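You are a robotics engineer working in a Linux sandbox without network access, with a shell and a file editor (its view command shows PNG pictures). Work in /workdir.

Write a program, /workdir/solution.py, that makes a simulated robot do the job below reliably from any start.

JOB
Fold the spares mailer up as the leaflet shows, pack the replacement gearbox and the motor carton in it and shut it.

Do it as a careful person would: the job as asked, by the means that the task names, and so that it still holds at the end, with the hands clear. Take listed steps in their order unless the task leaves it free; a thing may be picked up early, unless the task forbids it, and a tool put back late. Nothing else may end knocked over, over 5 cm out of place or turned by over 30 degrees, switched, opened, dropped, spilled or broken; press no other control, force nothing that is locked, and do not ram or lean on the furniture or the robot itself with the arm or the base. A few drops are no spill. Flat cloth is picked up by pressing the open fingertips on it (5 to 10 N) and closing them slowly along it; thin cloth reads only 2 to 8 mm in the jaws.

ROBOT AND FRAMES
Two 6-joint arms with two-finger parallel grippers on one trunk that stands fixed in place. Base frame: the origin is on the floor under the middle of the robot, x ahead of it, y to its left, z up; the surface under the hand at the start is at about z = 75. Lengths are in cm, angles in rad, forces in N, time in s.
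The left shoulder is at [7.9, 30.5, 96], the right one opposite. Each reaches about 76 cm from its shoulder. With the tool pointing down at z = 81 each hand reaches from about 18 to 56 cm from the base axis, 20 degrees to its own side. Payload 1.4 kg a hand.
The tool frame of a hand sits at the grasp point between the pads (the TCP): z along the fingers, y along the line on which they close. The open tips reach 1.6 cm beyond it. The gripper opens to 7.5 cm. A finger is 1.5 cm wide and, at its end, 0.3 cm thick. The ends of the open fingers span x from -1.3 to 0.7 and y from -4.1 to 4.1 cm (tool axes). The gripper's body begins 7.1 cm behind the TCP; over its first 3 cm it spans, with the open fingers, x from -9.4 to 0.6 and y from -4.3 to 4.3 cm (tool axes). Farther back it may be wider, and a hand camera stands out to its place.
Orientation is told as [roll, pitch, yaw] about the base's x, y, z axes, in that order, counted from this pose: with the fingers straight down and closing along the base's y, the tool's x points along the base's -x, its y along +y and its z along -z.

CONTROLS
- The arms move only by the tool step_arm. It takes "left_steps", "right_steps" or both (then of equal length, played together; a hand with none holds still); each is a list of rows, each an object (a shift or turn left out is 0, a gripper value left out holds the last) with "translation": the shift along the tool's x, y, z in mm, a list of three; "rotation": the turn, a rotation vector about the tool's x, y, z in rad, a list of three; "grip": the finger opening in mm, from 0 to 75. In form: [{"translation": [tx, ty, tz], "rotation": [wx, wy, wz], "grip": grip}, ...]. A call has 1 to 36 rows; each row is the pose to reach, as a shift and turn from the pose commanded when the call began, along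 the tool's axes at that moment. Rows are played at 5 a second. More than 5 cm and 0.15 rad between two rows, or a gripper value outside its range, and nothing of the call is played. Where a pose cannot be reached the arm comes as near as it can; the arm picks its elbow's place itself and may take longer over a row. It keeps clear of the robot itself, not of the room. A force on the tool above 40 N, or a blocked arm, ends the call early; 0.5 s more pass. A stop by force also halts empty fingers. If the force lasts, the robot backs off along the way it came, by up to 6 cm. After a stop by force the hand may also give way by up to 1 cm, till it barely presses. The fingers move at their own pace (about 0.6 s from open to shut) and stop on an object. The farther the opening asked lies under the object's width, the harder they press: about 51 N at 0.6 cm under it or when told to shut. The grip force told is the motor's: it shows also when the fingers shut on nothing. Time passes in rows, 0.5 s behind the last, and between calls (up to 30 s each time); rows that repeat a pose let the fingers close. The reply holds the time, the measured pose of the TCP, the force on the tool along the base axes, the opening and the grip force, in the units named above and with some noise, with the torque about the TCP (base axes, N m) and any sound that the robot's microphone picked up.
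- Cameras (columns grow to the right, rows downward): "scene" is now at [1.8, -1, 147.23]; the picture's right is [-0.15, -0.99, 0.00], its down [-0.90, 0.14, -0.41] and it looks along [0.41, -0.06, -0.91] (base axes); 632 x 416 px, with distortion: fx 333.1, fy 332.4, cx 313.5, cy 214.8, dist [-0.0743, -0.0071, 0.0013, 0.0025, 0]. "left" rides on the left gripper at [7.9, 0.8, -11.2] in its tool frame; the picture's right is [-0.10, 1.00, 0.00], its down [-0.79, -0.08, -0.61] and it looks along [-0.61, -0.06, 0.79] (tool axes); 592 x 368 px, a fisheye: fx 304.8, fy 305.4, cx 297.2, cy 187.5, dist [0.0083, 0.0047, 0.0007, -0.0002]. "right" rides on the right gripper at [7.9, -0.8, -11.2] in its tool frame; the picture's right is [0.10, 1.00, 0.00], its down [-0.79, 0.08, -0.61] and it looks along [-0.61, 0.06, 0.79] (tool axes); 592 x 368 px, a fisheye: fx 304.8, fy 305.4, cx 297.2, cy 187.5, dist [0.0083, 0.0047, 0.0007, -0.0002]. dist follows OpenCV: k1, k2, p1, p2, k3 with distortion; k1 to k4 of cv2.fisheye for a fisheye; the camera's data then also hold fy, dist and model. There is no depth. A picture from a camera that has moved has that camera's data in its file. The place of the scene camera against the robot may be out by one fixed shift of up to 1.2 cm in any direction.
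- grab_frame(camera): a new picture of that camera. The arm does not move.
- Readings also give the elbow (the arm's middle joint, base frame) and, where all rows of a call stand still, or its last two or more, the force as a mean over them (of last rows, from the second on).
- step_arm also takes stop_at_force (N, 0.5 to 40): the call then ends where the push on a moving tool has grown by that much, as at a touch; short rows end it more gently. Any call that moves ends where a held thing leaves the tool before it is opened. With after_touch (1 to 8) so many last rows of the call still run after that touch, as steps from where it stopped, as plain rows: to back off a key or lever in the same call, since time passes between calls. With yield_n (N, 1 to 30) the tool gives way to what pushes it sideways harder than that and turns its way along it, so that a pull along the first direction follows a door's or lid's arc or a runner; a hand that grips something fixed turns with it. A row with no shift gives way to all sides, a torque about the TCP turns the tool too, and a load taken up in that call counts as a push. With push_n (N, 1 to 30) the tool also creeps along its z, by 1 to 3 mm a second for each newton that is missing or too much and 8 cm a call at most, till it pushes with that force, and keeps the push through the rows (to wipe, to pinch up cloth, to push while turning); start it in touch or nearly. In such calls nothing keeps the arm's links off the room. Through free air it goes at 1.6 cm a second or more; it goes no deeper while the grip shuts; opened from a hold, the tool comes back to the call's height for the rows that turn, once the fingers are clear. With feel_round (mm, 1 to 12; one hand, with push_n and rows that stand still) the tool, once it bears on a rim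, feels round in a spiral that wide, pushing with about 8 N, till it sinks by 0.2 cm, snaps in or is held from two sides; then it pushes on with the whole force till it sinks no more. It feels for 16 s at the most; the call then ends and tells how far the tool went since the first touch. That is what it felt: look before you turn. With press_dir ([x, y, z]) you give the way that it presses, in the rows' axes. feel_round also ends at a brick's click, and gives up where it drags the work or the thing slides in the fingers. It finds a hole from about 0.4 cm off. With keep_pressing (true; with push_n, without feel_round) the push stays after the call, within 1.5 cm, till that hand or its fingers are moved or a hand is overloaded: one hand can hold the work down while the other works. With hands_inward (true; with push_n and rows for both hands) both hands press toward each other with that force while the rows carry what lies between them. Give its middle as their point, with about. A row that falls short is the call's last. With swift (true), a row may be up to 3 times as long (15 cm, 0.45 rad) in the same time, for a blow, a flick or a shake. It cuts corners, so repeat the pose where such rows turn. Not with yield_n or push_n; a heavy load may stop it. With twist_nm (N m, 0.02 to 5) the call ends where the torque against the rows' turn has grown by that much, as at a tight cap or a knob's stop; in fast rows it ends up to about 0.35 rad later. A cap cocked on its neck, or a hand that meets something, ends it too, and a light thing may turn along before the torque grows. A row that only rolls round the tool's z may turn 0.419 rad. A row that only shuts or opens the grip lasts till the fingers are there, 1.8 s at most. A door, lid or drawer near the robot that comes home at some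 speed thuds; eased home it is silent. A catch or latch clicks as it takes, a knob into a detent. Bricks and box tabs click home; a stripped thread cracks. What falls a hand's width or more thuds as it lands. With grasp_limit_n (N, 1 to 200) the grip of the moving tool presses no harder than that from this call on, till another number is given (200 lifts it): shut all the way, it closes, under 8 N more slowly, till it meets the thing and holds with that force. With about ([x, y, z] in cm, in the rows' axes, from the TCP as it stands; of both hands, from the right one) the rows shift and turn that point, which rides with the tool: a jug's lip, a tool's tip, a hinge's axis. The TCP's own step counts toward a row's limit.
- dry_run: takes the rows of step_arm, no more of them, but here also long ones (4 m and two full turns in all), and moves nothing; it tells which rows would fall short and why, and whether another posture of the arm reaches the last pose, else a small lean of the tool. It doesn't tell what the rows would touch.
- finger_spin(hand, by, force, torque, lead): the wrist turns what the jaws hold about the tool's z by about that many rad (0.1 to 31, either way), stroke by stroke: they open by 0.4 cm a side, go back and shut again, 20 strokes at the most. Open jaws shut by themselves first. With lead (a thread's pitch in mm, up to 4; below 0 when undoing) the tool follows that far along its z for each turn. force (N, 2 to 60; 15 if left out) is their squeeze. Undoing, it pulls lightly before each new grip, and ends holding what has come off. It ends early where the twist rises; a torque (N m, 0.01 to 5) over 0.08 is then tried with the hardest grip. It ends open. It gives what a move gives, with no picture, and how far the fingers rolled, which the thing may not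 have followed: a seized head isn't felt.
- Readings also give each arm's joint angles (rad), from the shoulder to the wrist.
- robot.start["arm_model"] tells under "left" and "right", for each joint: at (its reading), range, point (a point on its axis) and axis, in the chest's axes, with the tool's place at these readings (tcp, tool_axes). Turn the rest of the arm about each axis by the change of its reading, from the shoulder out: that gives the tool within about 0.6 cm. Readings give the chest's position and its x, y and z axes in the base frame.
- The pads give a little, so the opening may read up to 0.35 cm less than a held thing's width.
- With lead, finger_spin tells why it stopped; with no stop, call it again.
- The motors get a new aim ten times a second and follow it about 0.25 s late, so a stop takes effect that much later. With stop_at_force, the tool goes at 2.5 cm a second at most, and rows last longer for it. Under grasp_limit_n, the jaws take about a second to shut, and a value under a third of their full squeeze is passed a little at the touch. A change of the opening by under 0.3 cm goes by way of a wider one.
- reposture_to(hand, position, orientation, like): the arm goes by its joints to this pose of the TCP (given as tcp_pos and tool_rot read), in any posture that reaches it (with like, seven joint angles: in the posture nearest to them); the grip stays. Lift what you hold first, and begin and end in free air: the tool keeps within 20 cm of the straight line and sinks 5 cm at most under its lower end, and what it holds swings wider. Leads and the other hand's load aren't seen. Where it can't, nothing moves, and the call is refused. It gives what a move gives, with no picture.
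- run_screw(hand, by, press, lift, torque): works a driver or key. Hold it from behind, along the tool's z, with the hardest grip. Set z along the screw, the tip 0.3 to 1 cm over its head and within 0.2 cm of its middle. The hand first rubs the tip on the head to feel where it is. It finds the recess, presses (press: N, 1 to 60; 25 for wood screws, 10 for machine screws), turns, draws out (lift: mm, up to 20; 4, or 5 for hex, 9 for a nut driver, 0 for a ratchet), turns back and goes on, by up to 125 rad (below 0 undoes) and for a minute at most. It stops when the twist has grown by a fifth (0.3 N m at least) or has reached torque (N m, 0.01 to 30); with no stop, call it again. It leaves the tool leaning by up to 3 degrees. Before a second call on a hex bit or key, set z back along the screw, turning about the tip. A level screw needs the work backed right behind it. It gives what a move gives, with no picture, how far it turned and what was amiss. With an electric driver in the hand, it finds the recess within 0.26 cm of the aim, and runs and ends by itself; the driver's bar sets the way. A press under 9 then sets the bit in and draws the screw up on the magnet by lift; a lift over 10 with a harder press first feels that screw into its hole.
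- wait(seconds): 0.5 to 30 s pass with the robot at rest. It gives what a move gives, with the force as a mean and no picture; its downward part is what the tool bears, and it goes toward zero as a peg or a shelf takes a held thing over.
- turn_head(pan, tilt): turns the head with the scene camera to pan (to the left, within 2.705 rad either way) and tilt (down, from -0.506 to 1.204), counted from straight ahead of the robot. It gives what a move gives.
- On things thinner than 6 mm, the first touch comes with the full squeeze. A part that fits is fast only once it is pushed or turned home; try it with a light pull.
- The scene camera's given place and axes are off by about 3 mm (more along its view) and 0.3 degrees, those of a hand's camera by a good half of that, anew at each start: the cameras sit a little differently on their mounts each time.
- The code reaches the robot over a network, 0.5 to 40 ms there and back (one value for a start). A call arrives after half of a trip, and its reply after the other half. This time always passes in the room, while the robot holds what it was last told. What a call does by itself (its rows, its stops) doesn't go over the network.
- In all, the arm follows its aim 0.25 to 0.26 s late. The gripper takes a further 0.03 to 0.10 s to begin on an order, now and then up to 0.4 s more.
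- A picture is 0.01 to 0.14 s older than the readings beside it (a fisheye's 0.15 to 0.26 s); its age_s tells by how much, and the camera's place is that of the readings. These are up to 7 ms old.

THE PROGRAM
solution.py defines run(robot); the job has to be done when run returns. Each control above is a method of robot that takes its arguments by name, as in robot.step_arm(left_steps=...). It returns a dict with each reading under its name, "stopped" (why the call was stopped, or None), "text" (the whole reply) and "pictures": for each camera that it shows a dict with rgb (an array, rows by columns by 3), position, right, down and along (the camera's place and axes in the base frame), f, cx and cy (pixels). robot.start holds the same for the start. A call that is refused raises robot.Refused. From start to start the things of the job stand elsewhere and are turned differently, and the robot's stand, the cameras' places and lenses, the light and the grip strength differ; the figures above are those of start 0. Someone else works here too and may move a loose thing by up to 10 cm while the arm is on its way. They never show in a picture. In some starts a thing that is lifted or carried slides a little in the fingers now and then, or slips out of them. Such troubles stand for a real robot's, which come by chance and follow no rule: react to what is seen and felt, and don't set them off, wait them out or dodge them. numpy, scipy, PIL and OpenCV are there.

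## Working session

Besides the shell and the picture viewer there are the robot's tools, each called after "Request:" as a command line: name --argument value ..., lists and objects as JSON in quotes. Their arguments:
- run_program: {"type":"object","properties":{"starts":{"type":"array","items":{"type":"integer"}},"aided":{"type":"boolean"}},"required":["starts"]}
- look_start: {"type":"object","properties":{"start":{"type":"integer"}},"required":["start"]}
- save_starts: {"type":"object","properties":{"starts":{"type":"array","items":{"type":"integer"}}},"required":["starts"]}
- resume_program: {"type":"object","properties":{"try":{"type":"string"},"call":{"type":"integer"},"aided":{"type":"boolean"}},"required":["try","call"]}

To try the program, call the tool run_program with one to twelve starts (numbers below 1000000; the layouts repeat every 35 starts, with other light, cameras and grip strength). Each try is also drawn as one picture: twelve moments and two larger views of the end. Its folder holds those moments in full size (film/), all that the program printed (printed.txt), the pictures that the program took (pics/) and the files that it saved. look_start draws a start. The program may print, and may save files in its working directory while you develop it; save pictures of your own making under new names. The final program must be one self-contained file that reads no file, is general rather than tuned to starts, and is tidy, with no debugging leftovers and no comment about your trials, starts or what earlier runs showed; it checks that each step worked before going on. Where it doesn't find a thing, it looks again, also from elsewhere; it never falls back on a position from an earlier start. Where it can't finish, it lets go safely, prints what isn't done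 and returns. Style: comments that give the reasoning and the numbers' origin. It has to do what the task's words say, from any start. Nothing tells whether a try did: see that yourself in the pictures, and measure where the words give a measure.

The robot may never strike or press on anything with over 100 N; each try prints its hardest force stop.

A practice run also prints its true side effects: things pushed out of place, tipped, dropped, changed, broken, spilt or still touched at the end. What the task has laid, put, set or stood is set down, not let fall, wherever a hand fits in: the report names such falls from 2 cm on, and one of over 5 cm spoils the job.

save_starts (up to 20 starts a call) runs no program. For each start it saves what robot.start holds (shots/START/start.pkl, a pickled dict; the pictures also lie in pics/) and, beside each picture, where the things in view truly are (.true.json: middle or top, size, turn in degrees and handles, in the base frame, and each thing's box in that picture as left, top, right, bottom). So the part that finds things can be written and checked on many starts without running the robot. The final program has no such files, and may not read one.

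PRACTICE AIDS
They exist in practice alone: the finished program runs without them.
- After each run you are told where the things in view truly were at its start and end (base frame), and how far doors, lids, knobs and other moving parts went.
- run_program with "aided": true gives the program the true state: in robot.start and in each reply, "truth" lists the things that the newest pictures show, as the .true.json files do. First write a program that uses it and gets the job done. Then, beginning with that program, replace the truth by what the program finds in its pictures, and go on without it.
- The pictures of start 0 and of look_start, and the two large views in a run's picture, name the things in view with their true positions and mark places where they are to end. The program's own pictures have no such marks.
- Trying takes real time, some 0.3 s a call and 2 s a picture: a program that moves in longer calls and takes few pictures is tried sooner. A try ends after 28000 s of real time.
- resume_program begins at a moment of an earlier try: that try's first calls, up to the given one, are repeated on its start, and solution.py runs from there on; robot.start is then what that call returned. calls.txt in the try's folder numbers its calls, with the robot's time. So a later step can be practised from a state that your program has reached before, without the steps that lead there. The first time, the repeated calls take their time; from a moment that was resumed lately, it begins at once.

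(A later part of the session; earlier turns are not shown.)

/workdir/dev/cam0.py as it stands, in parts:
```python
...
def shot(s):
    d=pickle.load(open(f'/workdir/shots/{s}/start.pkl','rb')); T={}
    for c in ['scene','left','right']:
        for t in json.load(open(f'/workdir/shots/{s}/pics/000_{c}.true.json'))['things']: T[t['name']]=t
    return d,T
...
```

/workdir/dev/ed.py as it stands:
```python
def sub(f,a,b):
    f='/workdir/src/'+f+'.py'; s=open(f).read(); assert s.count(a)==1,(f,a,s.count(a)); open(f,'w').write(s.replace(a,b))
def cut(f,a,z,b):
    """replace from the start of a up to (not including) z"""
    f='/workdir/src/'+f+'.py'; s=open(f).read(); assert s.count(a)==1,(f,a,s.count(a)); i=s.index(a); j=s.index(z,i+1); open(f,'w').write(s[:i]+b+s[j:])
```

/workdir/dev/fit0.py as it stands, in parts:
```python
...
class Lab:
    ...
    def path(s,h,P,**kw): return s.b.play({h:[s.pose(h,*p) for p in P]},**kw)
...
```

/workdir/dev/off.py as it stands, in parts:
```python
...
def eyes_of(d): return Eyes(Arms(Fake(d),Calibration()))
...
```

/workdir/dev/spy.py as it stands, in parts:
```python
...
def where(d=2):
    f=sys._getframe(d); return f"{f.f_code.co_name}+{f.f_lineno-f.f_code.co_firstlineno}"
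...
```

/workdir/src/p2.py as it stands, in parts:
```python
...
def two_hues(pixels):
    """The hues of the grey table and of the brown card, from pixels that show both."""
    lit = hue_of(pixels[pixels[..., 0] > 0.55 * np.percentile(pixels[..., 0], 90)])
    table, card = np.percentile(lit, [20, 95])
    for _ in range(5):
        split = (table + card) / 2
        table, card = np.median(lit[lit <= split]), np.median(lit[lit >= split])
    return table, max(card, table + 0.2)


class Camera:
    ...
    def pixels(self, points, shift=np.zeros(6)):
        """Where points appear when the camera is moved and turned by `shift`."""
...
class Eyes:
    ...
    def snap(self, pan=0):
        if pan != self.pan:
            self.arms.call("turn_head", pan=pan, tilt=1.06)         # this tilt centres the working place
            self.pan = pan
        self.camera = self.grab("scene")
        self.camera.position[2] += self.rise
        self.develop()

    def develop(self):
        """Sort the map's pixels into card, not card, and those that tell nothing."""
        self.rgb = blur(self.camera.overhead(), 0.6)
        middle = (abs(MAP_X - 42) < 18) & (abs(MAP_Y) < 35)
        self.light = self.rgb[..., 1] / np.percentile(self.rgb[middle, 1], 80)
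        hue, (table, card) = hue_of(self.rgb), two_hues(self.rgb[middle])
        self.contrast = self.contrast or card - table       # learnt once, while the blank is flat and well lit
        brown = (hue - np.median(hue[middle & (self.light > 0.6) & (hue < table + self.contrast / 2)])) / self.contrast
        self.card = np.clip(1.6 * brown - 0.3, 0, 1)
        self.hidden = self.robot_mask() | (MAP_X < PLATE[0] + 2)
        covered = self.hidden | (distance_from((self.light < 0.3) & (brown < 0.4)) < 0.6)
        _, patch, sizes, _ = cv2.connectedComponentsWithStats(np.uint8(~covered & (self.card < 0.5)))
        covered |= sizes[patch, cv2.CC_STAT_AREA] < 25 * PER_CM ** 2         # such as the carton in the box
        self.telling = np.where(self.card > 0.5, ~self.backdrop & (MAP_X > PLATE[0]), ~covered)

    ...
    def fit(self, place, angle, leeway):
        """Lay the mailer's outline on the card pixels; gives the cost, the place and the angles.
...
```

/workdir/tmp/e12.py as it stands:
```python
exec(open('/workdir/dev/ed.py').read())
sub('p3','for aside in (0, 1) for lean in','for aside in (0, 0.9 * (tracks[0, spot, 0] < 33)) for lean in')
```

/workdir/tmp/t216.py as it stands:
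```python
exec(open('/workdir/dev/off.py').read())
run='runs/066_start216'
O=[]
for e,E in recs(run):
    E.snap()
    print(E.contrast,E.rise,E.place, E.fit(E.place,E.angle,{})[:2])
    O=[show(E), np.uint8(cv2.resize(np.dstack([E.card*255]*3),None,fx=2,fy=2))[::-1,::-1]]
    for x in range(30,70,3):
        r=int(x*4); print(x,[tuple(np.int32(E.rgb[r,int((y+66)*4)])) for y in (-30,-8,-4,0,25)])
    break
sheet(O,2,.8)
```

```bash
cd /workdir; sed -n 330,520p src/p3.py
```

```text
        # The pair of spots must stay side by side, within easy reach, and over the table.
        too_near = (np.maximum(way[:, :1] - 5, 27) - tracks[..., 0]).max(0).clip(0)
        left, right = ((np.hypot(tracks[..., 0] - SHOULDER[0], tracks[..., 1] - SIGN[hand] * SHOULDER[1]).max(0)
                        - 46).clip(0) + 2 * too_near for hand in HANDS)
        apart = (tracks[:, :, None, 1] - tracks[:, None, :, 1]).min(0)
        off_middle = np.linalg.norm((spots[:, None] + spots) / 2 - [0, 4, 0], axis=2)
        cost = left[:, None] + right + 9 * (15 - apart).clip(0) - 0.3 * apart.clip(0, 22) + 0.2 * off_middle
        paths = {}
        for hand, spot in zip(HANDS, np.unravel_index(cost.argmin(), cost.shape)):
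            outward = (tracks[2, spot] - SHOULDER * [1, SIGN[hand], 1]) * [1, 1, 0]
            # The first of these that has room to spare; near the robot, the camera may have to turn aside.
            leans = [turn(np.radians(lean) * np.cross(unit(outward), UP)) @ about_z(-SIGN[hand] * aside) @ TOOL_DOWN
                     for aside in (0, 0.9 * (tracks[0, spot, 0] < 33)) for lean in (5, -12, 12, 19, 26, 33)]
            rooms = [min(0.1, *(self.arms.room(hand, pose) for tip in tracks[:, spot]
                                for pose in (Pose(tip, axes, 0, -8 * UP), Pose(tip + 5 * UP, axes)))) for axes in leans]
            paths[hand] = [Pose(tip, leans[np.argmax(rooms)]) for tip in tracks[:, spot]]
        self.move({hand: [path[0].raised(5)] + self.press(path[0], 8) for hand, path in paths.items()})
        self.move({hand: [b.raised(self.height(hand) - 0.3).pushing(4 * unit(b.tip - a.tip) - 8 * UP)
                          for a, b in zip(path, path[1:])] for hand, path in paths.items()}, 5)
        self.move({hand: [self.bearing(hand, -2 * UP), self.bearing(hand).raised(5)] for hand in HANDS})
        self.park()
        self.eyes.look()

    # ---- the long walls: the lid lies toward one hand, the front wall toward the other

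    def long_walls(self):
        rear = self.lid_hand()
        self.move({hand: self.side(hand)(20, 2, 23, 20, 10) for hand in HANDS})
        if self.eyes.angle["lid"] + self.eyes.angle["back wall"] < 11:
            self.kink_lid(rear, OTHER[rear])
        self.front_wall(OTHER[rear], rear)
        self.back_wall(rear, OTHER[rear])

    def kink_lid(self, work, hold):
        """No finger gets under flat card, so lift the lid by friction on its edge until its crease takes a set."""
        w, h = self.side(work), self.side(hold)
        length, butt = 20.2, 6.5        # from the base to the tuck flap's edge, and the push on that edge
        crease = Crease(w(HALF_WIDTH, 0, 0).tip, w.u, UP)
        edge, beside = w(HALF_WIDTH + length + 0.1, 0, 0), w(HALF_WIDTH + length + 1.1, 0, 0)
        self.move({hold: [h(2, 0, 8, 15, 10)] + self.press(h(0, 0, 0.3, 15, 10)), work: w(27, 0, 6)})
        pin = self.arms.aim[hold]
        self.move({work: beside.raised(1.5)}, settle=1)
        self.move({work: [beside, beside.pushing(-4 * UP)] + [edge.pushing(-4 * UP - f * w.u) for f in (3, butt + 1)],
                   hold: [pin] * 3 + [pin.pushing(pin.force + butt / 2 * w.u)]}, 8)
        for _ in range(7):
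            angle, reach = crease.polar(self.arms.pose(work).tip)
            if angle > 35 or reach < length - 1.8:      # far enough, or the finger has slipped off
                break
            a = min(angle + 14, 39.5)
            force = 1.2 * crease.along(a + 90) - butt * crease.along(a)
            self.move({work: Pose(crease.at(a, reach), edge.axes, 0, force)}, 6)
        down = [Pose(crease.at(max(angle - 12, 2), reach), edge.axes, 0, -3 * w.u),
                Pose(crease.at(max(angle - 20, 2), reach + 0.3), edge.axes)]
        self.move({work: down + [w(HALF_WIDTH + length + 1.5, 0, 3, 10)], hold: pin}, 10)
        if angle < 25:
            raise Failed("the finger slips off the blank's edge")

    def front_wall(self, work, hold):
        """Bend the front wall right over; the finger stays on it, and so holds the blank down."""
        w, h = self.side(work), self.side(hold)
        self.move({work: self.lift_off(work, 3) + [w(13, 2.5, 3, 45, 10)],
                   hold: [h(26, 2, 11, 20, 10), h(16, 2.5, 11, 25, 10), h(12, 2.5, 3, 25, 10)]})
        # A press on the kinked lid rocks the blank's front end off the table.
        self.move({hold: self.press(h(12, 2.5, 0.4, 25, 10), 4)})
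        self.move({work: [w(12, 2.5, 1.5, 45, 10), w(9.1, 2.5, 1.2, 45, 10)]}, 10)
        self.move({hold: self.lift_off(hold, 5) + [h(3, 2.5, 4, 45, 10)] + self.press(h(2, 2.5, 0.3, 45, 10))})
        self.crank(work, Crease(w(HALF_WIDTH, 2.5, 0).tip, w.u, UP), [(30, 4.6, 45, 10), (146, 4.6, 48, 10)], 6.5, 0.1)
        self.move({work: self.bearing(work, -14 * UP - 5.5 * w.u)}, 8)
        self.check({"front wall": 140, "lid": 12, "tuck flap": 2, "back wall": 2})

    def back_wall(self, work, hold):
        w = self.side(work)
        self.move({work: self.lift_off(work) + [w(10, 2.5, 11, 45, 10), w(27, 2, 9, 55, 10), w(26.5, 2, 1, 55, 10),
                                                w(23, 2, 1, 55, 10), w(18, 2, 1.8, 55, 10)]})
        # First by the lid, which opens a gap under the wall itself; then by the wall.
        crease = Crease(w(HALF_WIDTH, 2, 0).tip, w.u, UP)
        self.crank(work, crease, [(20, 13.5, 55, 10), (50, 13, 62, 10), (90, 12.5, 55, 10)], 2)
        self.move({work: [w(9.5, 2, 12.5, 58, 10), w(15, 2, 11, 62, 10), w(19.5, 2, 7, 64, 10),
                          w(19, 2, 1.8, 66, 10), w(12, 2, 1.2, 66, 10)]})
        self.move({work: w(9.2, 2, 1.1, 66, 10)}, 7)
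        way = [(30, 4.8, 66, 10), (90, 4.8, 60, 10), (126, 4.7, 52, 10), (152, 4.7, 42, 10)]
        self.crank(work, crease, way[:3], 7.5)
        self.eyes.look({"back wall": 130, "lid": 3})
        # From here on this finger holds the blank down, and the other hand must make room for the lid.
        h = self.side(hold)
        front = Crease(h(HALF_WIDTH, 2.5, 0).tip, h.u, UP)
        back = self.uncrank(hold, front, [(100, 0, 58, 10), (140, 0, 48, 10)], 93)
        self.move({hold: [pose.pushing(-2 * h.u) for pose in back], work: self.bearing(work, -3.8 * w.u - 5 * UP)}, 8)
        self.eyes.look({"front wall": 105, "back wall": 130})
        w = self.side(work)
        crease = Crease(w(HALF_WIDTH, 2, 0).tip, w.u, UP)
        self.crank(work, crease, way, 11, 0.1)
        self.move({work: self.bearing(work, -16 * UP - 7 * w.u)}, 8)
        self.arms.wait(20)              # a held crease goes on setting, with a time constant of 7 s
        self.move({work: self.uncrank(work, crease, way, 70) + [w(16, 2, 3, 62, 10), w(24, 4, 8, 50, 10)],
                   hold: back[-1:] * 5 + [h(11, 2.5, 5, 55, 10), h(18, 4, 9, 30, 10)]}, 10)

    # ---- the ends: the box faces the robot, and each hand folds the end on its side

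    def ears(self, work):
        self.hold(OTHER[work])
        w = self.side(work)
        self.move({work: [w(20, 0, 10, 30, 20), w(17, -7.5, 2, 45, 25)]})
        back_ear = [(45, 3.2, 45, 25, 0), (90, 3.2, 45, 25, -20), (136, 3.1, 42, 30, -38)]
        front_ear = [(0, 3.1, 30, 42, 0), (45, 3.1, 30, 35, 0), (90, 3.1, 35, 25, 0), (115, 3.1, 35, 15, 15),
                     (135, 3.1, 35, 5, 35)]
        for end, way, force in ((-1, back_ear, 1.6), (1, front_ear, 2.2)):
            crease, axes = Crease(w(8.49, end * 4.75, 1.7).tip, w.u, -end * w.v), w.lean(*way[0][2:])
            tips = w(15, end * 7, 1.8).tip, crease.at(-35, 3.3), crease.at(10, 3.2)
            self.move({work: [Pose(tip, axes) for tip in tips]})
            self.crank(work, crease, way, force, 0.25, 30)
            self.arms.wait(10)
            self.move({work: self.uncrank(work, crease, way, 70) + [w(15, end, 2, 30, 35)]})

    @staticmethod
    def rolled(hand):
        """The angles of a side wall whose tab is in its slot."""
        return {f"{hand} outer wall": 89, f"{hand} wall top": 80, f"{hand} inner wall": 100}

    def side_wall(self, work):
        self.hold(OTHER[work])
        w, clicks = self.side(work), self.arms.clicks
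        if self.eyes.angle[f"{OTHER[work]} outer wall"] < 45:
            # The lid's weight has the back wall sag, and its ear would stick out above the roll.
            self.move({work: [w(17, -6, 8, 55, 15), w(15, -11, 10, 55, 15), w(10.5, -11, 10, 55, 15)]})
            self.move({work: w(10.5, -4.5, 10.5, 55, 15)}, 8)
            self.move({work: [w(11, -8.5, 10, 55, 15), w(16, -8.5, 9, 55, 15)]}, 8)
        if self.eyes.angle[f"{work} inner wall"] < 80:
            self.roll(work)
            self.draw_tab(work, clicks)
        for _ in range(2):
            if self.arms.clicks == clicks:
                self.check(self.rolled(work))
                self.seat(work)

    def get_under_wall(self, work):
        """The holding hand tips the box, so that the other gets a fingertip under the flat side wall."""
        hold = OTHER[work]
        w, held = self.side(work), self.arms.aim[hold]
        self.move({work: [w(20, 1, 5, 50, 15), w(24, 1.5, 1.8, 55, 15)]})
        tilt, pivot = turn(np.radians(9) * np.cross(w.u, UP)), w(-HALF_LENGTH, 0, 0).tip
        self.move({hold: [held.pushing(0), Pose(pivot + tilt @ (held.tip - pivot), tilt @ held.axes)]}, 8)
        self.move({work: [w(22.5, 1.5, 1.4, 55, 15), w(19, 1.5, 1.4, 55, 15)]}, 10)
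        self.move({hold: [held.pushing(0), held]}, 8)

    def roll(self, work):
        """Raise a side wall and roll it over the ears between the fingers."""
        w = self.side(work)

        def rolling(wall, bend, out, grip=0.0, back=30, v=0.3):
            """The inner fingertip on the inner wall, 3.8 cm from the roll, which is 6.3 cm from the base."""
            u = HALF_LENGTH + 6.3 * cosd(wall) + 3.8 * cosd(wall + bend) + 0.3 * sind(wall + bend)
            z = 6.3 * sind(wall) + 3.8 * sind(wall + bend) - 0.3 * cosd(wall + bend)
            return w(u + grip / 2 * cosd(out), v, z - grip / 2 * sind(out), out, back, grip)

        if self.eyes.angle[f"{work} outer wall"] > 30 and self.eyes.angle[f"{work} inner wall"] > 35:
            # It was rolled and has sprung half open: the outer finger pushes it upright again.
            self.move({work: [w(17, 1, 10, 30, 30, 6.5), w(13, 0.3, 8, 30, 30, 6.5), w(12, 0.3, 5.6, 30, 30, 6.5)]})
            poses = [w(9.5, 0.3, 5.4, 32, 30, 6.5), w(7.5, 0.3, 5.2, 25, 30, 6), w(6.3, 0.3, 4.7, 14, 30, 5.5)]
        else:
            self.get_under_wall(work)
            self.move({work: [rolling(20, 0, 55, 0, 15, 1.5), rolling(40, 5, 55, 0, 15, 1.5),
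                              rolling(60, 10, 50, 0, 20, 1), rolling(78, 15, 40), rolling(88, 25, 30)]}, 12)
            poses = [rolling(92, 45, 25, 6.5), rolling(93, 70, 22, 6.5), rolling(92, 90, 20, 6.5),
                     rolling(90, 108, 20, 5.5)]
        for pose in poses + [rolling(90, 125, 10, 4.2), rolling(90, 140, 3, 3.2), w(7.9, 0.3, 2.5, 0, 30, 2.4)]:
            force = self.arms.exerted(work)     # each pose is led by most of the force that the last one needed
            self.move({work: pose.pushing(force * min(0.85, 5 / max(np.linalg.norm(force), 0.1)))}, 12)

    def draw_tab(self, work, clicks):
        """Close on the roll's three layers, 0.95 cm together, and draw its tab down until there are more `clicks`.

        The pad on the outer wall has to slide, so the grip is light, and firmer only if both pads slide.
        """
        w, z = self.side(work), self.height(work)
        for grip in (0.93, 0.87, 0.81):
            closed = w(8.4, 0.3, z + 0.3, 0, 30, grip)
            self.move({work: [w(8, 0.3, z + 0.1, 0, 30, 2), closed]}, 5, settle=3)
            for pose in [closed] + [closed.raised(-0.6).pushing(-force * UP) for force in (6, 12, 18)]:
                if self.arms.clicks == clicks and self.height(work) > z - 0.8:
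                    self.move({work: pose}, 5, settle=3)
            slid = self.height(work) < z - 0.8
            self.move({work: self.bearing(work)}, 8)
            if self.arms.clicks > clicks or not slid:
                break
            self.move({work: self.arms.aim[work].gripping(1.6)}, settle=2)
        opened = w(8.4, 0.3, z, 0, 30, 3.5)
        self.move({work: opened}, 5, settle=3)
        self.move({work: [opened.backed(6), w(17, 3, 10, 30, 20, 3.5)]})

    def seat(self, work):
```

Request:
save_starts --starts '[1020,1021,1022,1023,1024,1025,1026,1027,1028,1029,1030,1031,1032,1033,1034,1035,1036,1037,1038,1039]'

```text
shots/1020: start.pkl, pics/000_scene.true.json, pics/000_right.true.json, pics/000_left.true.json
shots/1021: start.pkl, pics/000_scene.true.json, pics/000_right.true.json, pics/000_left.true.json
shots/1022: start.pkl, pics/000_scene.true.json, pics/000_right.true.json, pics/000_left.true.json
shots/1023: start.pkl, pics/000_scene.true.json, pics/000_right.true.json, pics/000_left.true.json
shots/1024: start.pkl, pics/000_scene.true.json, pics/000_right.true.json, pics/000_left.true.json
shots/1025: start.pkl, pics/000_scene.true.json, pics/000_right.true.json, pics/000_left.true.json
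shots/1026: start.pkl, pics/000_scene.true.json, pics/000_right.true.json, pics/000_left.true.json
shots/1027: start.pkl, pics/000_scene.true.json, pics/000_right.true.json, pics/000_left.true.json
shots/1028: start.pkl, pics/000_scene.true.json, pics/000_right.true.json, pics/000_left.true.json
shots/1029: start.pkl, pics/000_scene.true.json, pics/000_right.true.json, pics/000_left.true.json
shots/1030: start.pkl, pics/000_scene.true.json, pics/000_right.true.json, pics/000_left.true.json
shots/1031: start.pkl, pics/000_scene.true.json, pics/000_right.true.json, pics/000_left.true.json
shots/1032: start.pkl, pics/000_scene.true.json, pics/000_right.true.json, pics/000_left.true.json
shots/1033: start.pkl, pics/000_scene.true.json, pics/000_right.true.json, pics/000_left.true.json
shots/1034: start.pkl, pics/000_scene.true.json, pics/000_right.true.json, pics/000_left.true.json
shots/1035: start.pkl, pics/000_scene.true.json, pics/000_right.true.json, pics/000_left.true.json
shots/1036: start.pkl, pics/000_scene.true.json, pics/000_right.true.json, pics/000_left.true.json
shots/1037: start.pkl, pics/000_scene.true.json, pics/000_right.true.json, pics/000_left.true.json
shots/1038: start.pkl, pics/000_scene.true.json, pics/000_right.true.json, pics/000_left.true.json
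shots/1039: start.pkl, pics/000_scene.true.json, pics/000_right.true.json, pics/000_left.true.json
```

Request:
save_starts --starts '[1040,1041,1042,1043,1044,1045,1046,1047,1048,1049,1050,1051,1052,1053,1054,1055,1056,1057,1058,1059]'

```text
shots/1040: start.pkl, pics/000_scene.true.json, pics/000_right.true.json, pics/000_left.true.json
shots/1041: start.pkl, pics/000_scene.true.json, pics/000_right.true.json, pics/000_left.true.json
shots/1042: start.pkl, pics/000_scene.true.json, pics/000_right.true.json, pics/000_left.true.json
shots/1043: start.pkl, pics/000_scene.true.json, pics/000_right.true.json, pics/000_left.true.json
shots/1044: start.pkl, pics/000_scene.true.json, pics/000_right.true.json, pics/000_left.true.json
shots/1045: start.pkl, pics/000_scene.true.json, pics/000_right.true.json, pics/000_left.true.json
shots/1046: start.pkl, pics/000_scene.true.json, pics/000_right.true.json, pics/000_left.true.json
shots/1047: start.pkl, pics/000_scene.true.json, pics/000_right.true.json, pics/000_left.true.json
shots/1048: start.pkl, pics/000_scene.true.json, pics/000_right.true.json, pics/000_left.true.json
shots/1049: start.pkl, pics/000_scene.true.json, pics/000_right.true.json, pics/000_left.true.json
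shots/1050: start.pkl, pics/000_scene.true.json, pics/000_right.true.json, pics/000_left.true.json
shots/1051: start.pkl, pics/000_scene.true.json, pics/000_right.true.json, pics/000_left.true.json
shots/1052: start.pkl, pics/000_scene.true.json, pics/000_right.true.json, pics/000_left.true.json
shots/1053: start.pkl, pics/000_scene.true.json, pics/000_right.true.json, pics/000_left.true.json
shots/1054: start.pkl, pics/000_scene.true.json, pics/000_right.true.json, pics/000_left.true.json
shots/1055: start.pkl, pics/000_scene.true.json, pics/000_right.true.json, pics/000_left.true.json
shots/1056: start.pkl, pics/000_scene.true.json, pics/000_right.true.json, pics/000_left.true.json
shots/1057: start.pkl, pics/000_scene.true.json, pics/000_right.true.json, pics/000_left.true.json
shots/1058: start.pkl, pics/000_scene.true.json, pics/000_right.true.json, pics/000_left.true.json
shots/1059: start.pkl, pics/000_scene.true.json, pics/000_right.true.json, pics/000_left.true.json
```

Request:
save_starts --starts '[1060,1061,1062,1063,1064,1065,1066,1067,1068,1069,1070,1071,1072,1073,1074,1075,1076,1077,1078,1079]'

```text
shots/1060: start.pkl, pics/000_scene.true.json, pics/000_right.true.json, pics/000_left.true.json
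shots/1061: start.pkl, pics/000_scene.true.json, pics/000_right.true.json, pics/000_left.true.json
shots/1062: start.pkl, pics/000_scene.true.json, pics/000_right.true.json, pics/000_left.true.json
shots/1063: start.pkl, pics/000_scene.true.json, pics/000_right.true.json, pics/000_left.true.json
shots/1064: start.pkl, pics/000_scene.true.json, pics/000_right.true.json, pics/000_left.true.json
shots/1065: start.pkl, pics/000_scene.true.json, pics/000_right.true.json, pics/000_left.true.json
shots/1066: start.pkl, pics/000_scene.true.json, pics/000_right.true.json, pics/000_left.true.json
shots/1067: start.pkl, pics/000_scene.true.json, pics/000_right.true.json, pics/000_left.true.json
shots/1068: start.pkl, pics/000_scene.true.json, pics/000_right.true.json, pics/000_left.true.json
shots/1069: start.pkl, pics/000_scene.true.json, pics/000_right.true.json, pics/000_left.true.json
shots/1070: start.pkl, pics/000_scene.true.json, pics/000_right.true.json, pics/000_left.true.json
shots/1071: start.pkl, pics/000_scene.true.json, pics/000_right.true.json, pics/000_left.true.json
shots/1072: start.pkl, pics/000_scene.true.json, pics/000_right.true.json, pics/000_left.true.json
shots/1073: start.pkl, pics/000_scene.true.json, pics/000_right.true.json, pics/000_left.true.json
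shots/1074: start.pkl, pics/000_scene.true.json, pics/000_right.true.json, pics/000_left.true.json
shots/1075: start.pkl, pics/000_scene.true.json, pics/000_right.true.json, pics/000_left.true.json
shots/1076: start.pkl, pics/000_scene.true.json, pics/000_right.true.json, pics/000_left.true.json
shots/1077: start.pkl, pics/000_scene.true.json, pics/000_right.true.json, pics/000_left.true.json
shots/1078: start.pkl, pics/000_scene.true.json, pics/000_right.true.json, pics/000_left.true.json
shots/1079: start.pkl, pics/000_scene.true.json, pics/000_right.true.json, pics/000_left.true.json
```

Request:
save_starts --starts '[1080,1081,1082,1083,1084,1085,1086,1087,1088,1089,1090,1091,1092,1093,1094,1095,1096,1097,1098,1099]'

```text
shots/1080: start.pkl, pics/000_scene.true.json, pics/000_right.true.json, pics/000_left.true.json
shots/1081: start.pkl, pics/000_scene.true.json, pics/000_right.true.json, pics/000_left.true.json
shots/1082: start.pkl, pics/000_scene.true.json, pics/000_right.true.json, pics/000_left.true.json
shots/1083: start.pkl, pics/000_scene.true.json, pics/000_right.true.json, pics/000_left.true.json
shots/1084: start.pkl, pics/000_scene.true.json, pics/000_right.true.json, pics/000_left.true.json
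shots/1085: start.pkl, pics/000_scene.true.json, pics/000_right.true.json, pics/000_left.true.json
shots/1086: start.pkl, pics/000_scene.true.json, pics/000_right.true.json, pics/000_left.true.json
shots/1087: start.pkl, pics/000_scene.true.json, pics/000_right.true.json, pics/000_left.true.json
shots/1088: start.pkl, pics/000_scene.true.json, pics/000_right.true.json, pics/000_left.true.json
shots/1089: start.pkl, pics/000_scene.true.json, pics/000_right.true.json, pics/000_left.true.json
shots/1090: start.pkl, pics/000_scene.true.json, pics/000_right.true.json, pics/000_left.true.json
shots/1091: start.pkl, pics/000_scene.true.json, pics/000_right.true.json, pics/000_left.true.json
shots/1092: start.pkl, pics/000_scene.true.json, pics/000_right.true.json, pics/000_left.true.json
shots/1093: start.pkl, pics/000_scene.true.json, pics/000_right.true.json, pics/000_left.true.json
shots/1094: start.pkl, pics/000_scene.true.json, pics/000_right.true.json, pics/000_left.true.json
shots/1095: start.pkl, pics/000_scene.true.json, pics/000_right.true.json, pics/000_left.true.json
shots/1096: start.pkl, pics/000_scene.true.json, pics/000_right.true.json, pics/000_left.true.json
shots/1097: start.pkl, pics/000_scene.true.json, pics/000_right.true.json, pics/000_left.true.json
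shots/1098: start.pkl, pics/000_scene.true.json, pics/000_right.true.json, pics/000_left.true.json
shots/1099: start.pkl, pics/000_scene.true.json, pics/000_right.true.json, pics/000_left.true.json
```

Request:
save_starts --starts '[1100,1101,1102,1103,1104,1105,1106,1107,1108,1109,1110,1111,1112,1113,1114,1115,1116,1117,1118,1119]'

```text
shots/1100: start.pkl, pics/000_scene.true.json, pics/000_right.true.json, pics/000_left.true.json
shots/1101: start.pkl, pics/000_scene.true.json, pics/000_right.true.json, pics/000_left.true.json
shots/1102: start.pkl, pics/000_scene.true.json, pics/000_right.true.json, pics/000_left.true.json
shots/1103: start.pkl, pics/000_scene.true.json, pics/000_right.true.json, pics/000_left.true.json
shots/1104: start.pkl, pics/000_scene.true.json, pics/000_right.true.json, pics/000_left.true.json
shots/1105: start.pkl, pics/000_scene.true.json, pics/000_right.true.json, pics/000_left.true.json
shots/1106: start.pkl, pics/000_scene.true.json, pics/000_right.true.json, pics/000_left.true.json
shots/1107: start.pkl, pics/000_scene.true.json, pics/000_right.true.json, pics/000_left.true.json
shots/1108: start.pkl, pics/000_scene.true.json, pics/000_right.true.json, pics/000_left.true.json
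shots/1109: start.pkl, pics/000_scene.true.json, pics/000_right.true.json, pics/000_left.true.json
shots/1110: start.pkl, pics/000_scene.true.json, pics/000_right.true.json, pics/000_left.true.json
shots/1111: start.pkl, pics/000_scene.true.json, pics/000_right.true.json, pics/000_left.true.json
shots/1112: start.pkl, pics/000_scene.true.json, pics/000_right.true.json, pics/000_left.true.json
shots/1113: start.pkl, pics/000_scene.true.json, pics/000_right.true.json, pics/000_left.true.json
shots/1114: start.pkl, pics/000_scene.true.json, pics/000_right.true.json, pics/000_left.true.json
shots/1115: start.pkl, pics/000_scene.true.json, pics/000_right.true.json, pics/000_left.true.json
shots/1116: start.pkl, pics/000_scene.true.json, pics/000_right.true.json, pics/000_left.true.json
shots/1117: start.pkl, pics/000_scene.true.json, pics/000_right.true.json, pics/000_left.true.json
shots/1118: start.pkl, pics/000_scene.true.json, pics/000_right.true.json, pics/000_left.true.json
shots/1119: start.pkl, pics/000_scene.true.json, pics/000_right.true.json, pics/000_left.true.json
```

Request:
save_starts --starts '[1120,1121,1122,1123,1124,1125,1126,1127,1128,1129,1130,1131,1132,1133,1134,1135,1136,1137,1138,1139]'

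```text
shots/1120: start.pkl, pics/000_scene.true.json, pics/000_right.true.json, pics/000_left.true.json
shots/1121: start.pkl, pics/000_scene.true.json, pics/000_right.true.json, pics/000_left.true.json
shots/1122: start.pkl, pics/000_scene.true.json, pics/000_right.true.json, pics/000_left.true.json
shots/1123: start.pkl, pics/000_scene.true.json, pics/000_right.true.json, pics/000_left.true.json
shots/1124: start.pkl, pics/000_scene.true.json, pics/000_right.true.json, pics/000_left.true.json
shots/1125: start.pkl, pics/000_scene.true.json, pics/000_right.true.json, pics/000_left.true.json
shots/1126: start.pkl, pics/000_scene.true.json, pics/000_right.true.json, pics/000_left.true.json
shots/1127: start.pkl, pics/000_scene.true.json, pics/000_right.true.json, pics/000_left.true.json
shots/1128: start.pkl, pics/000_scene.true.json, pics/000_right.true.json, pics/000_left.true.json
shots/1129: start.pkl, pics/000_scene.true.json, pics/000_right.true.json, pics/000_left.true.json
shots/1130: start.pkl, pics/000_scene.true.json, pics/000_right.true.json, pics/000_left.true.json
shots/1131: start.pkl, pics/000_scene.true.json, pics/000_right.true.json, pics/000_left.true.json
shots/1132: start.pkl, pics/000_scene.true.json, pics/000_right.true.json, pics/000_left.true.json
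shots/1133: start.pkl, pics/000_scene.true.json, pics/000_right.true.json, pics/000_left.true.json
shots/1134: start.pkl, pics/000_scene.true.json, pics/000_right.true.json, pics/000_left.true.json
shots/1135: start.pkl, pics/000_scene.true.json, pics/000_right.true.json, pics/000_left.true.json
shots/1136: start.pkl, pics/000_scene.true.json, pics/000_right.true.json, pics/000_left.true.json
shots/1137: start.pkl, pics/000_scene.true.json, pics/000_right.true.json, pics/000_left.true.json
shots/1138: start.pkl, pics/000_scene.true.json, pics/000_right.true.json, pics/000_left.true.json
shots/1139: start.pkl, pics/000_scene.true.json, pics/000_right.true.json, pics/000_left.true.json
```

Request:
save_starts --starts '[1140,1141,1142,1143,1144,1145,1146,1147,1148,1149,1150,1151,1152,1153,1154,1155,1156,1157,1158,1159]'

```text
shots/1140: start.pkl, pics/000_scene.true.json, pics/000_right.true.json, pics/000_left.true.json
shots/1141: start.pkl, pics/000_scene.true.json, pics/000_right.true.json, pics/000_left.true.json
shots/1142: start.pkl, pics/000_scene.true.json, pics/000_right.true.json, pics/000_left.true.json
shots/1143: start.pkl, pics/000_scene.true.json, pics/000_right.true.json, pics/000_left.true.json
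shots/1144: start.pkl, pics/000_scene.true.json, pics/000_right.true.json, pics/000_left.true.json
shots/1145: start.pkl, pics/000_scene.true.json, pics/000_right.true.json, pics/000_left.true.json
shots/1146: start.pkl, pics/000_scene.true.json, pics/000_right.true.json, pics/000_left.true.json
shots/1147: start.pkl, pics/000_scene.true.json, pics/000_right.true.json, pics/000_left.true.json
shots/1148: start.pkl, pics/000_scene.true.json, pics/000_right.true.json, pics/000_left.true.json
shots/1149: start.pkl, pics/000_scene.true.json, pics/000_right.true.json, pics/000_left.true.json
shots/1150: start.pkl, pics/000_scene.true.json, pics/000_right.true.json, pics/000_left.true.json
shots/1151: start.pkl, pics/000_scene.true.json, pics/000_right.true.json, pics/000_left.true.json
shots/1152: start.pkl, pics/000_scene.true.json, pics/000_right.true.json, pics/000_left.true.json
shots/1153: start.pkl, pics/000_scene.true.json, pics/000_right.true.json, pics/000_left.true.json
shots/1154: start.pkl, pics/000_scene.true.json, pics/000_right.true.json, pics/000_left.true.json
shots/1155: start.pkl, pics/000_scene.true.json, pics/000_right.true.json, pics/000_left.true.json
shots/1156: start.pkl, pics/000_scene.true.json, pics/000_right.true.json, pics/000_left.true.json
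shots/1157: start.pkl, pics/000_scene.true.json, pics/000_right.true.json, pics/000_left.true.json
shots/1158: start.pkl, pics/000_scene.true.json, pics/000_right.true.json, pics/000_left.true.json
shots/1159: start.pkl, pics/000_scene.true.json, pics/000_right.true.json, pics/000_left.true.json
```

```bash
cd /workdir && cat > tmp/expo2.py <<'E'
import cv2,numpy as np,glob,os
seen={}
for d in sorted(glob.glob('runs/*_start*')):
    if os.path.exists(d+'/pics/003_scene.png'): seen[int(d.split('start')[1])]=d
for d in glob.glob('shots/*'): seen[int(d.split('/')[1])]=d
O=[]
for c in ('scene','left','right'):
    R=[]
    for s,d in seen.items():
        im=cv2.imread(f'{d}/pics/000_{c}.png'); R.append((im.mean(),(im>250).mean(),s,im))
    a=sorted(R,key=lambda r:-r[1]-r[0]/300)[:8]; b=sorted(R,key=lambda r:r[0])[:4]
    print(c,len(R),[(r[2],int(r[0]),round(float(r[1]),2)) for r in a],[(r[2],int(r[0])) for r in b])
    for r in a[:6]+b[:2]:
        im=cv2.resize(r[3],(400,260),interpolation=cv2.INTER_AREA); cv2.putText(im,str(r[2]),(5,250),0,.8,(0,0,255),2); O.append(im)
cv2.imwrite('tmp/m.png',np.vstack([np.hstack(O[i:i+4]) for i in range(0,24,4)]))
E
python3 tmp/expo2.py
```

```text
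scene 279 [(216, 182, 0.36), (132, 146, 0.14), (81, 144, 0.11), (1015, 143, 0.11), (1065, 142, 0.1), (1052, 151, 0.04), (1009, 134, 0.09), (1145, 144, 0.05)] [(12, 82), (1030, 83), (55, 88), (1133, 90)]
left 279 [(1008, 175, 0.21), (1015, 176, 0.19), (1111, 161, 0.21), (11, 146, 0.21), (1082, 160, 0.1), (1117, 163, 0.08), (1035, 156, 0.09), (60, 147, 0.11)] [(39, 78), (1016, 80), (1156, 81), (1089, 83)]
right 279 [(90, 143, 0.07), (1136, 140, 0.05), (1137, 139, 0.04), (1000, 137, 0.05), (205, 140, 0.03), (210, 139, 0.04), (1058, 138, 0.03), (1062, 137, 0.02)] [(1, 68), (1095, 69), (220, 70), (22, 71)]
```

View /workdir/tmp/m.png

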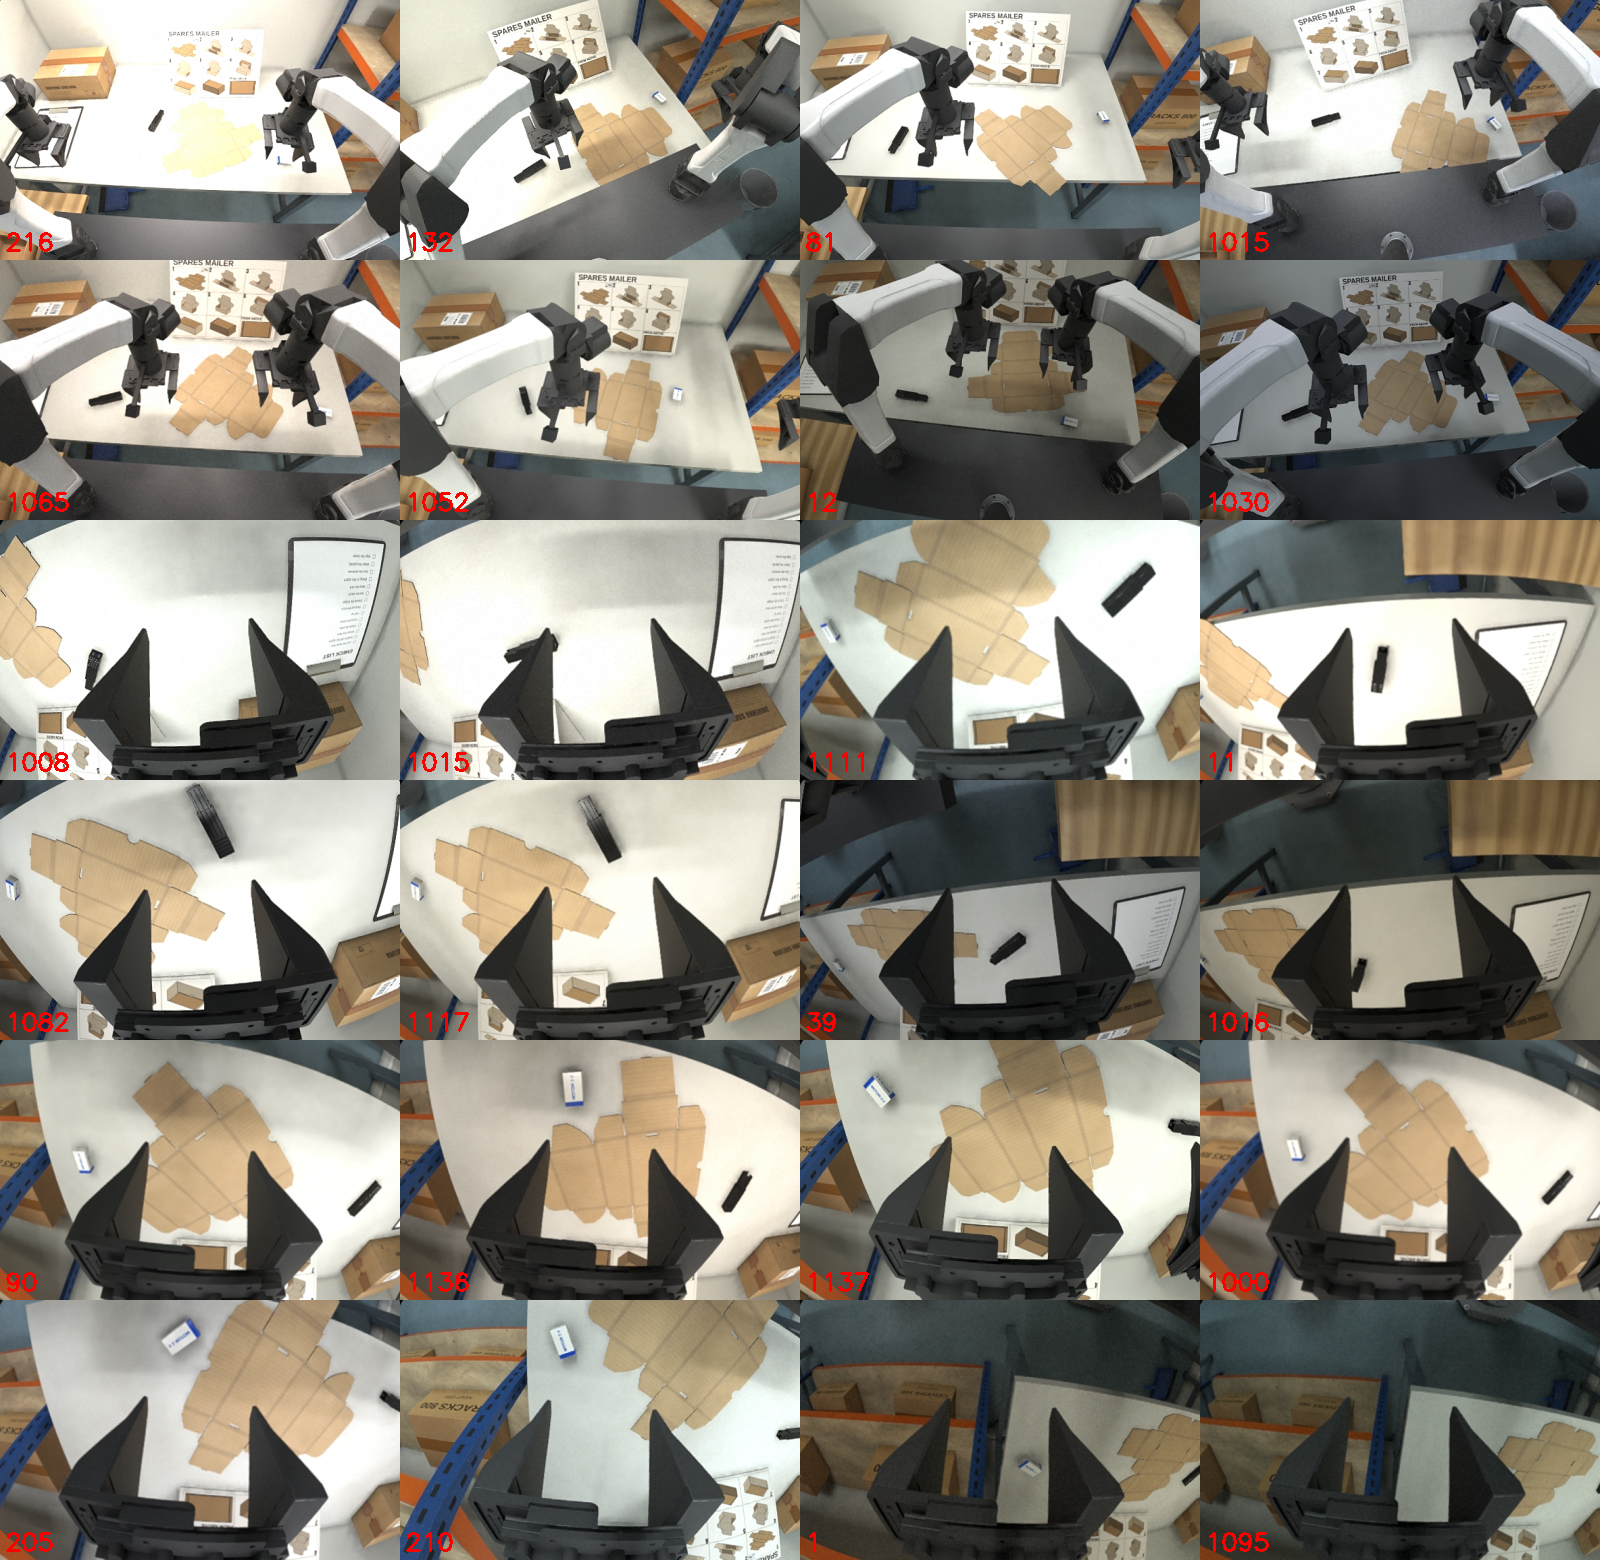

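```bash
cd /workdir && python3 - <<'E'
exec(open('dev/ed.py').read())
sub('p2','return table, max(card, table + 0.2)','return table, max(card, table + 0.15)')
sub('p2','''        brown = (hue - np.median(hue[middle & (self.light > 0.6) & (hue < table + self.contrast / 2)])) / self.contrast
''','''        brown = hue - np.median(hue[middle & (self.light > 0.6) & (hue < table + self.contrast / 2)])
        # The contrast is over 0.3 unless glare bleaches the card; then a slight tint counts in the bleached pixels.
        brown /= np.where(self.rgb[..., 1] > 250, self.contrast ** 2 / 0.3, max(self.contrast, 0.3))
''')
E
sed -i 's/^    E.snap()/    E.contrast=None; E.snap()/; /for x in range/,+1d' tmp/t216.py; python3 tmp/t216.py
cat > tmp/t_all.py <<'E'
exec(open('/workdir/dev/off.py').read())
R=[]
for s in range(1000,1160):
    d,T=shot(s); E=eyes_of(d); E.pan=0; E.snap(); m=T['spares mailer']; p=np.array([*m['centre'][:2],np.radians(m['yaw'])])
    c,q,_=E.fit(p,E.angle,{}); R.append((round(c),s,round(float(E.contrast),2),np.round((q-p)*[1,1,57],1)))
for r in sorted(R,key=lambda r:-r[0])[:8]: print(r)
print(np.percentile([r[0] for r in R],[10,50,90]),min(r[2] for r in R),max(r[2] for r in R))
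E
python3 tmp/t_all.py
```

```text
0.15 1.5365937508914154 [48.11 -4.67  5.16] (np.float64(18.483824679221833), array([48.26, -4.53,  5.16]))
(78, 1070, 0.38, array([-0.9,  0.4, -0.3]))
(74, 1140, 0.36, array([-0.5, -0.3, -0.5]))
(68, 1000, 0.36, array([-0.7,  0. , -0.4]))
(65, 1035, 0.37, array([-0.3, -0.6, -0.5]))
(58, 1058, 0.35, array([-1.2,  1.1,  0.7]))
(50, 1062, 0.36, array([-0.7, -1. , -0.2]))
(48, 1105, 0.38, array([ 0.3,  0.9, -0.3]))
(47, 1083, 0.36, array([-0.8, -0.3, -0.3]))
[ 1.   3.  22.1] 0.33 0.45
```

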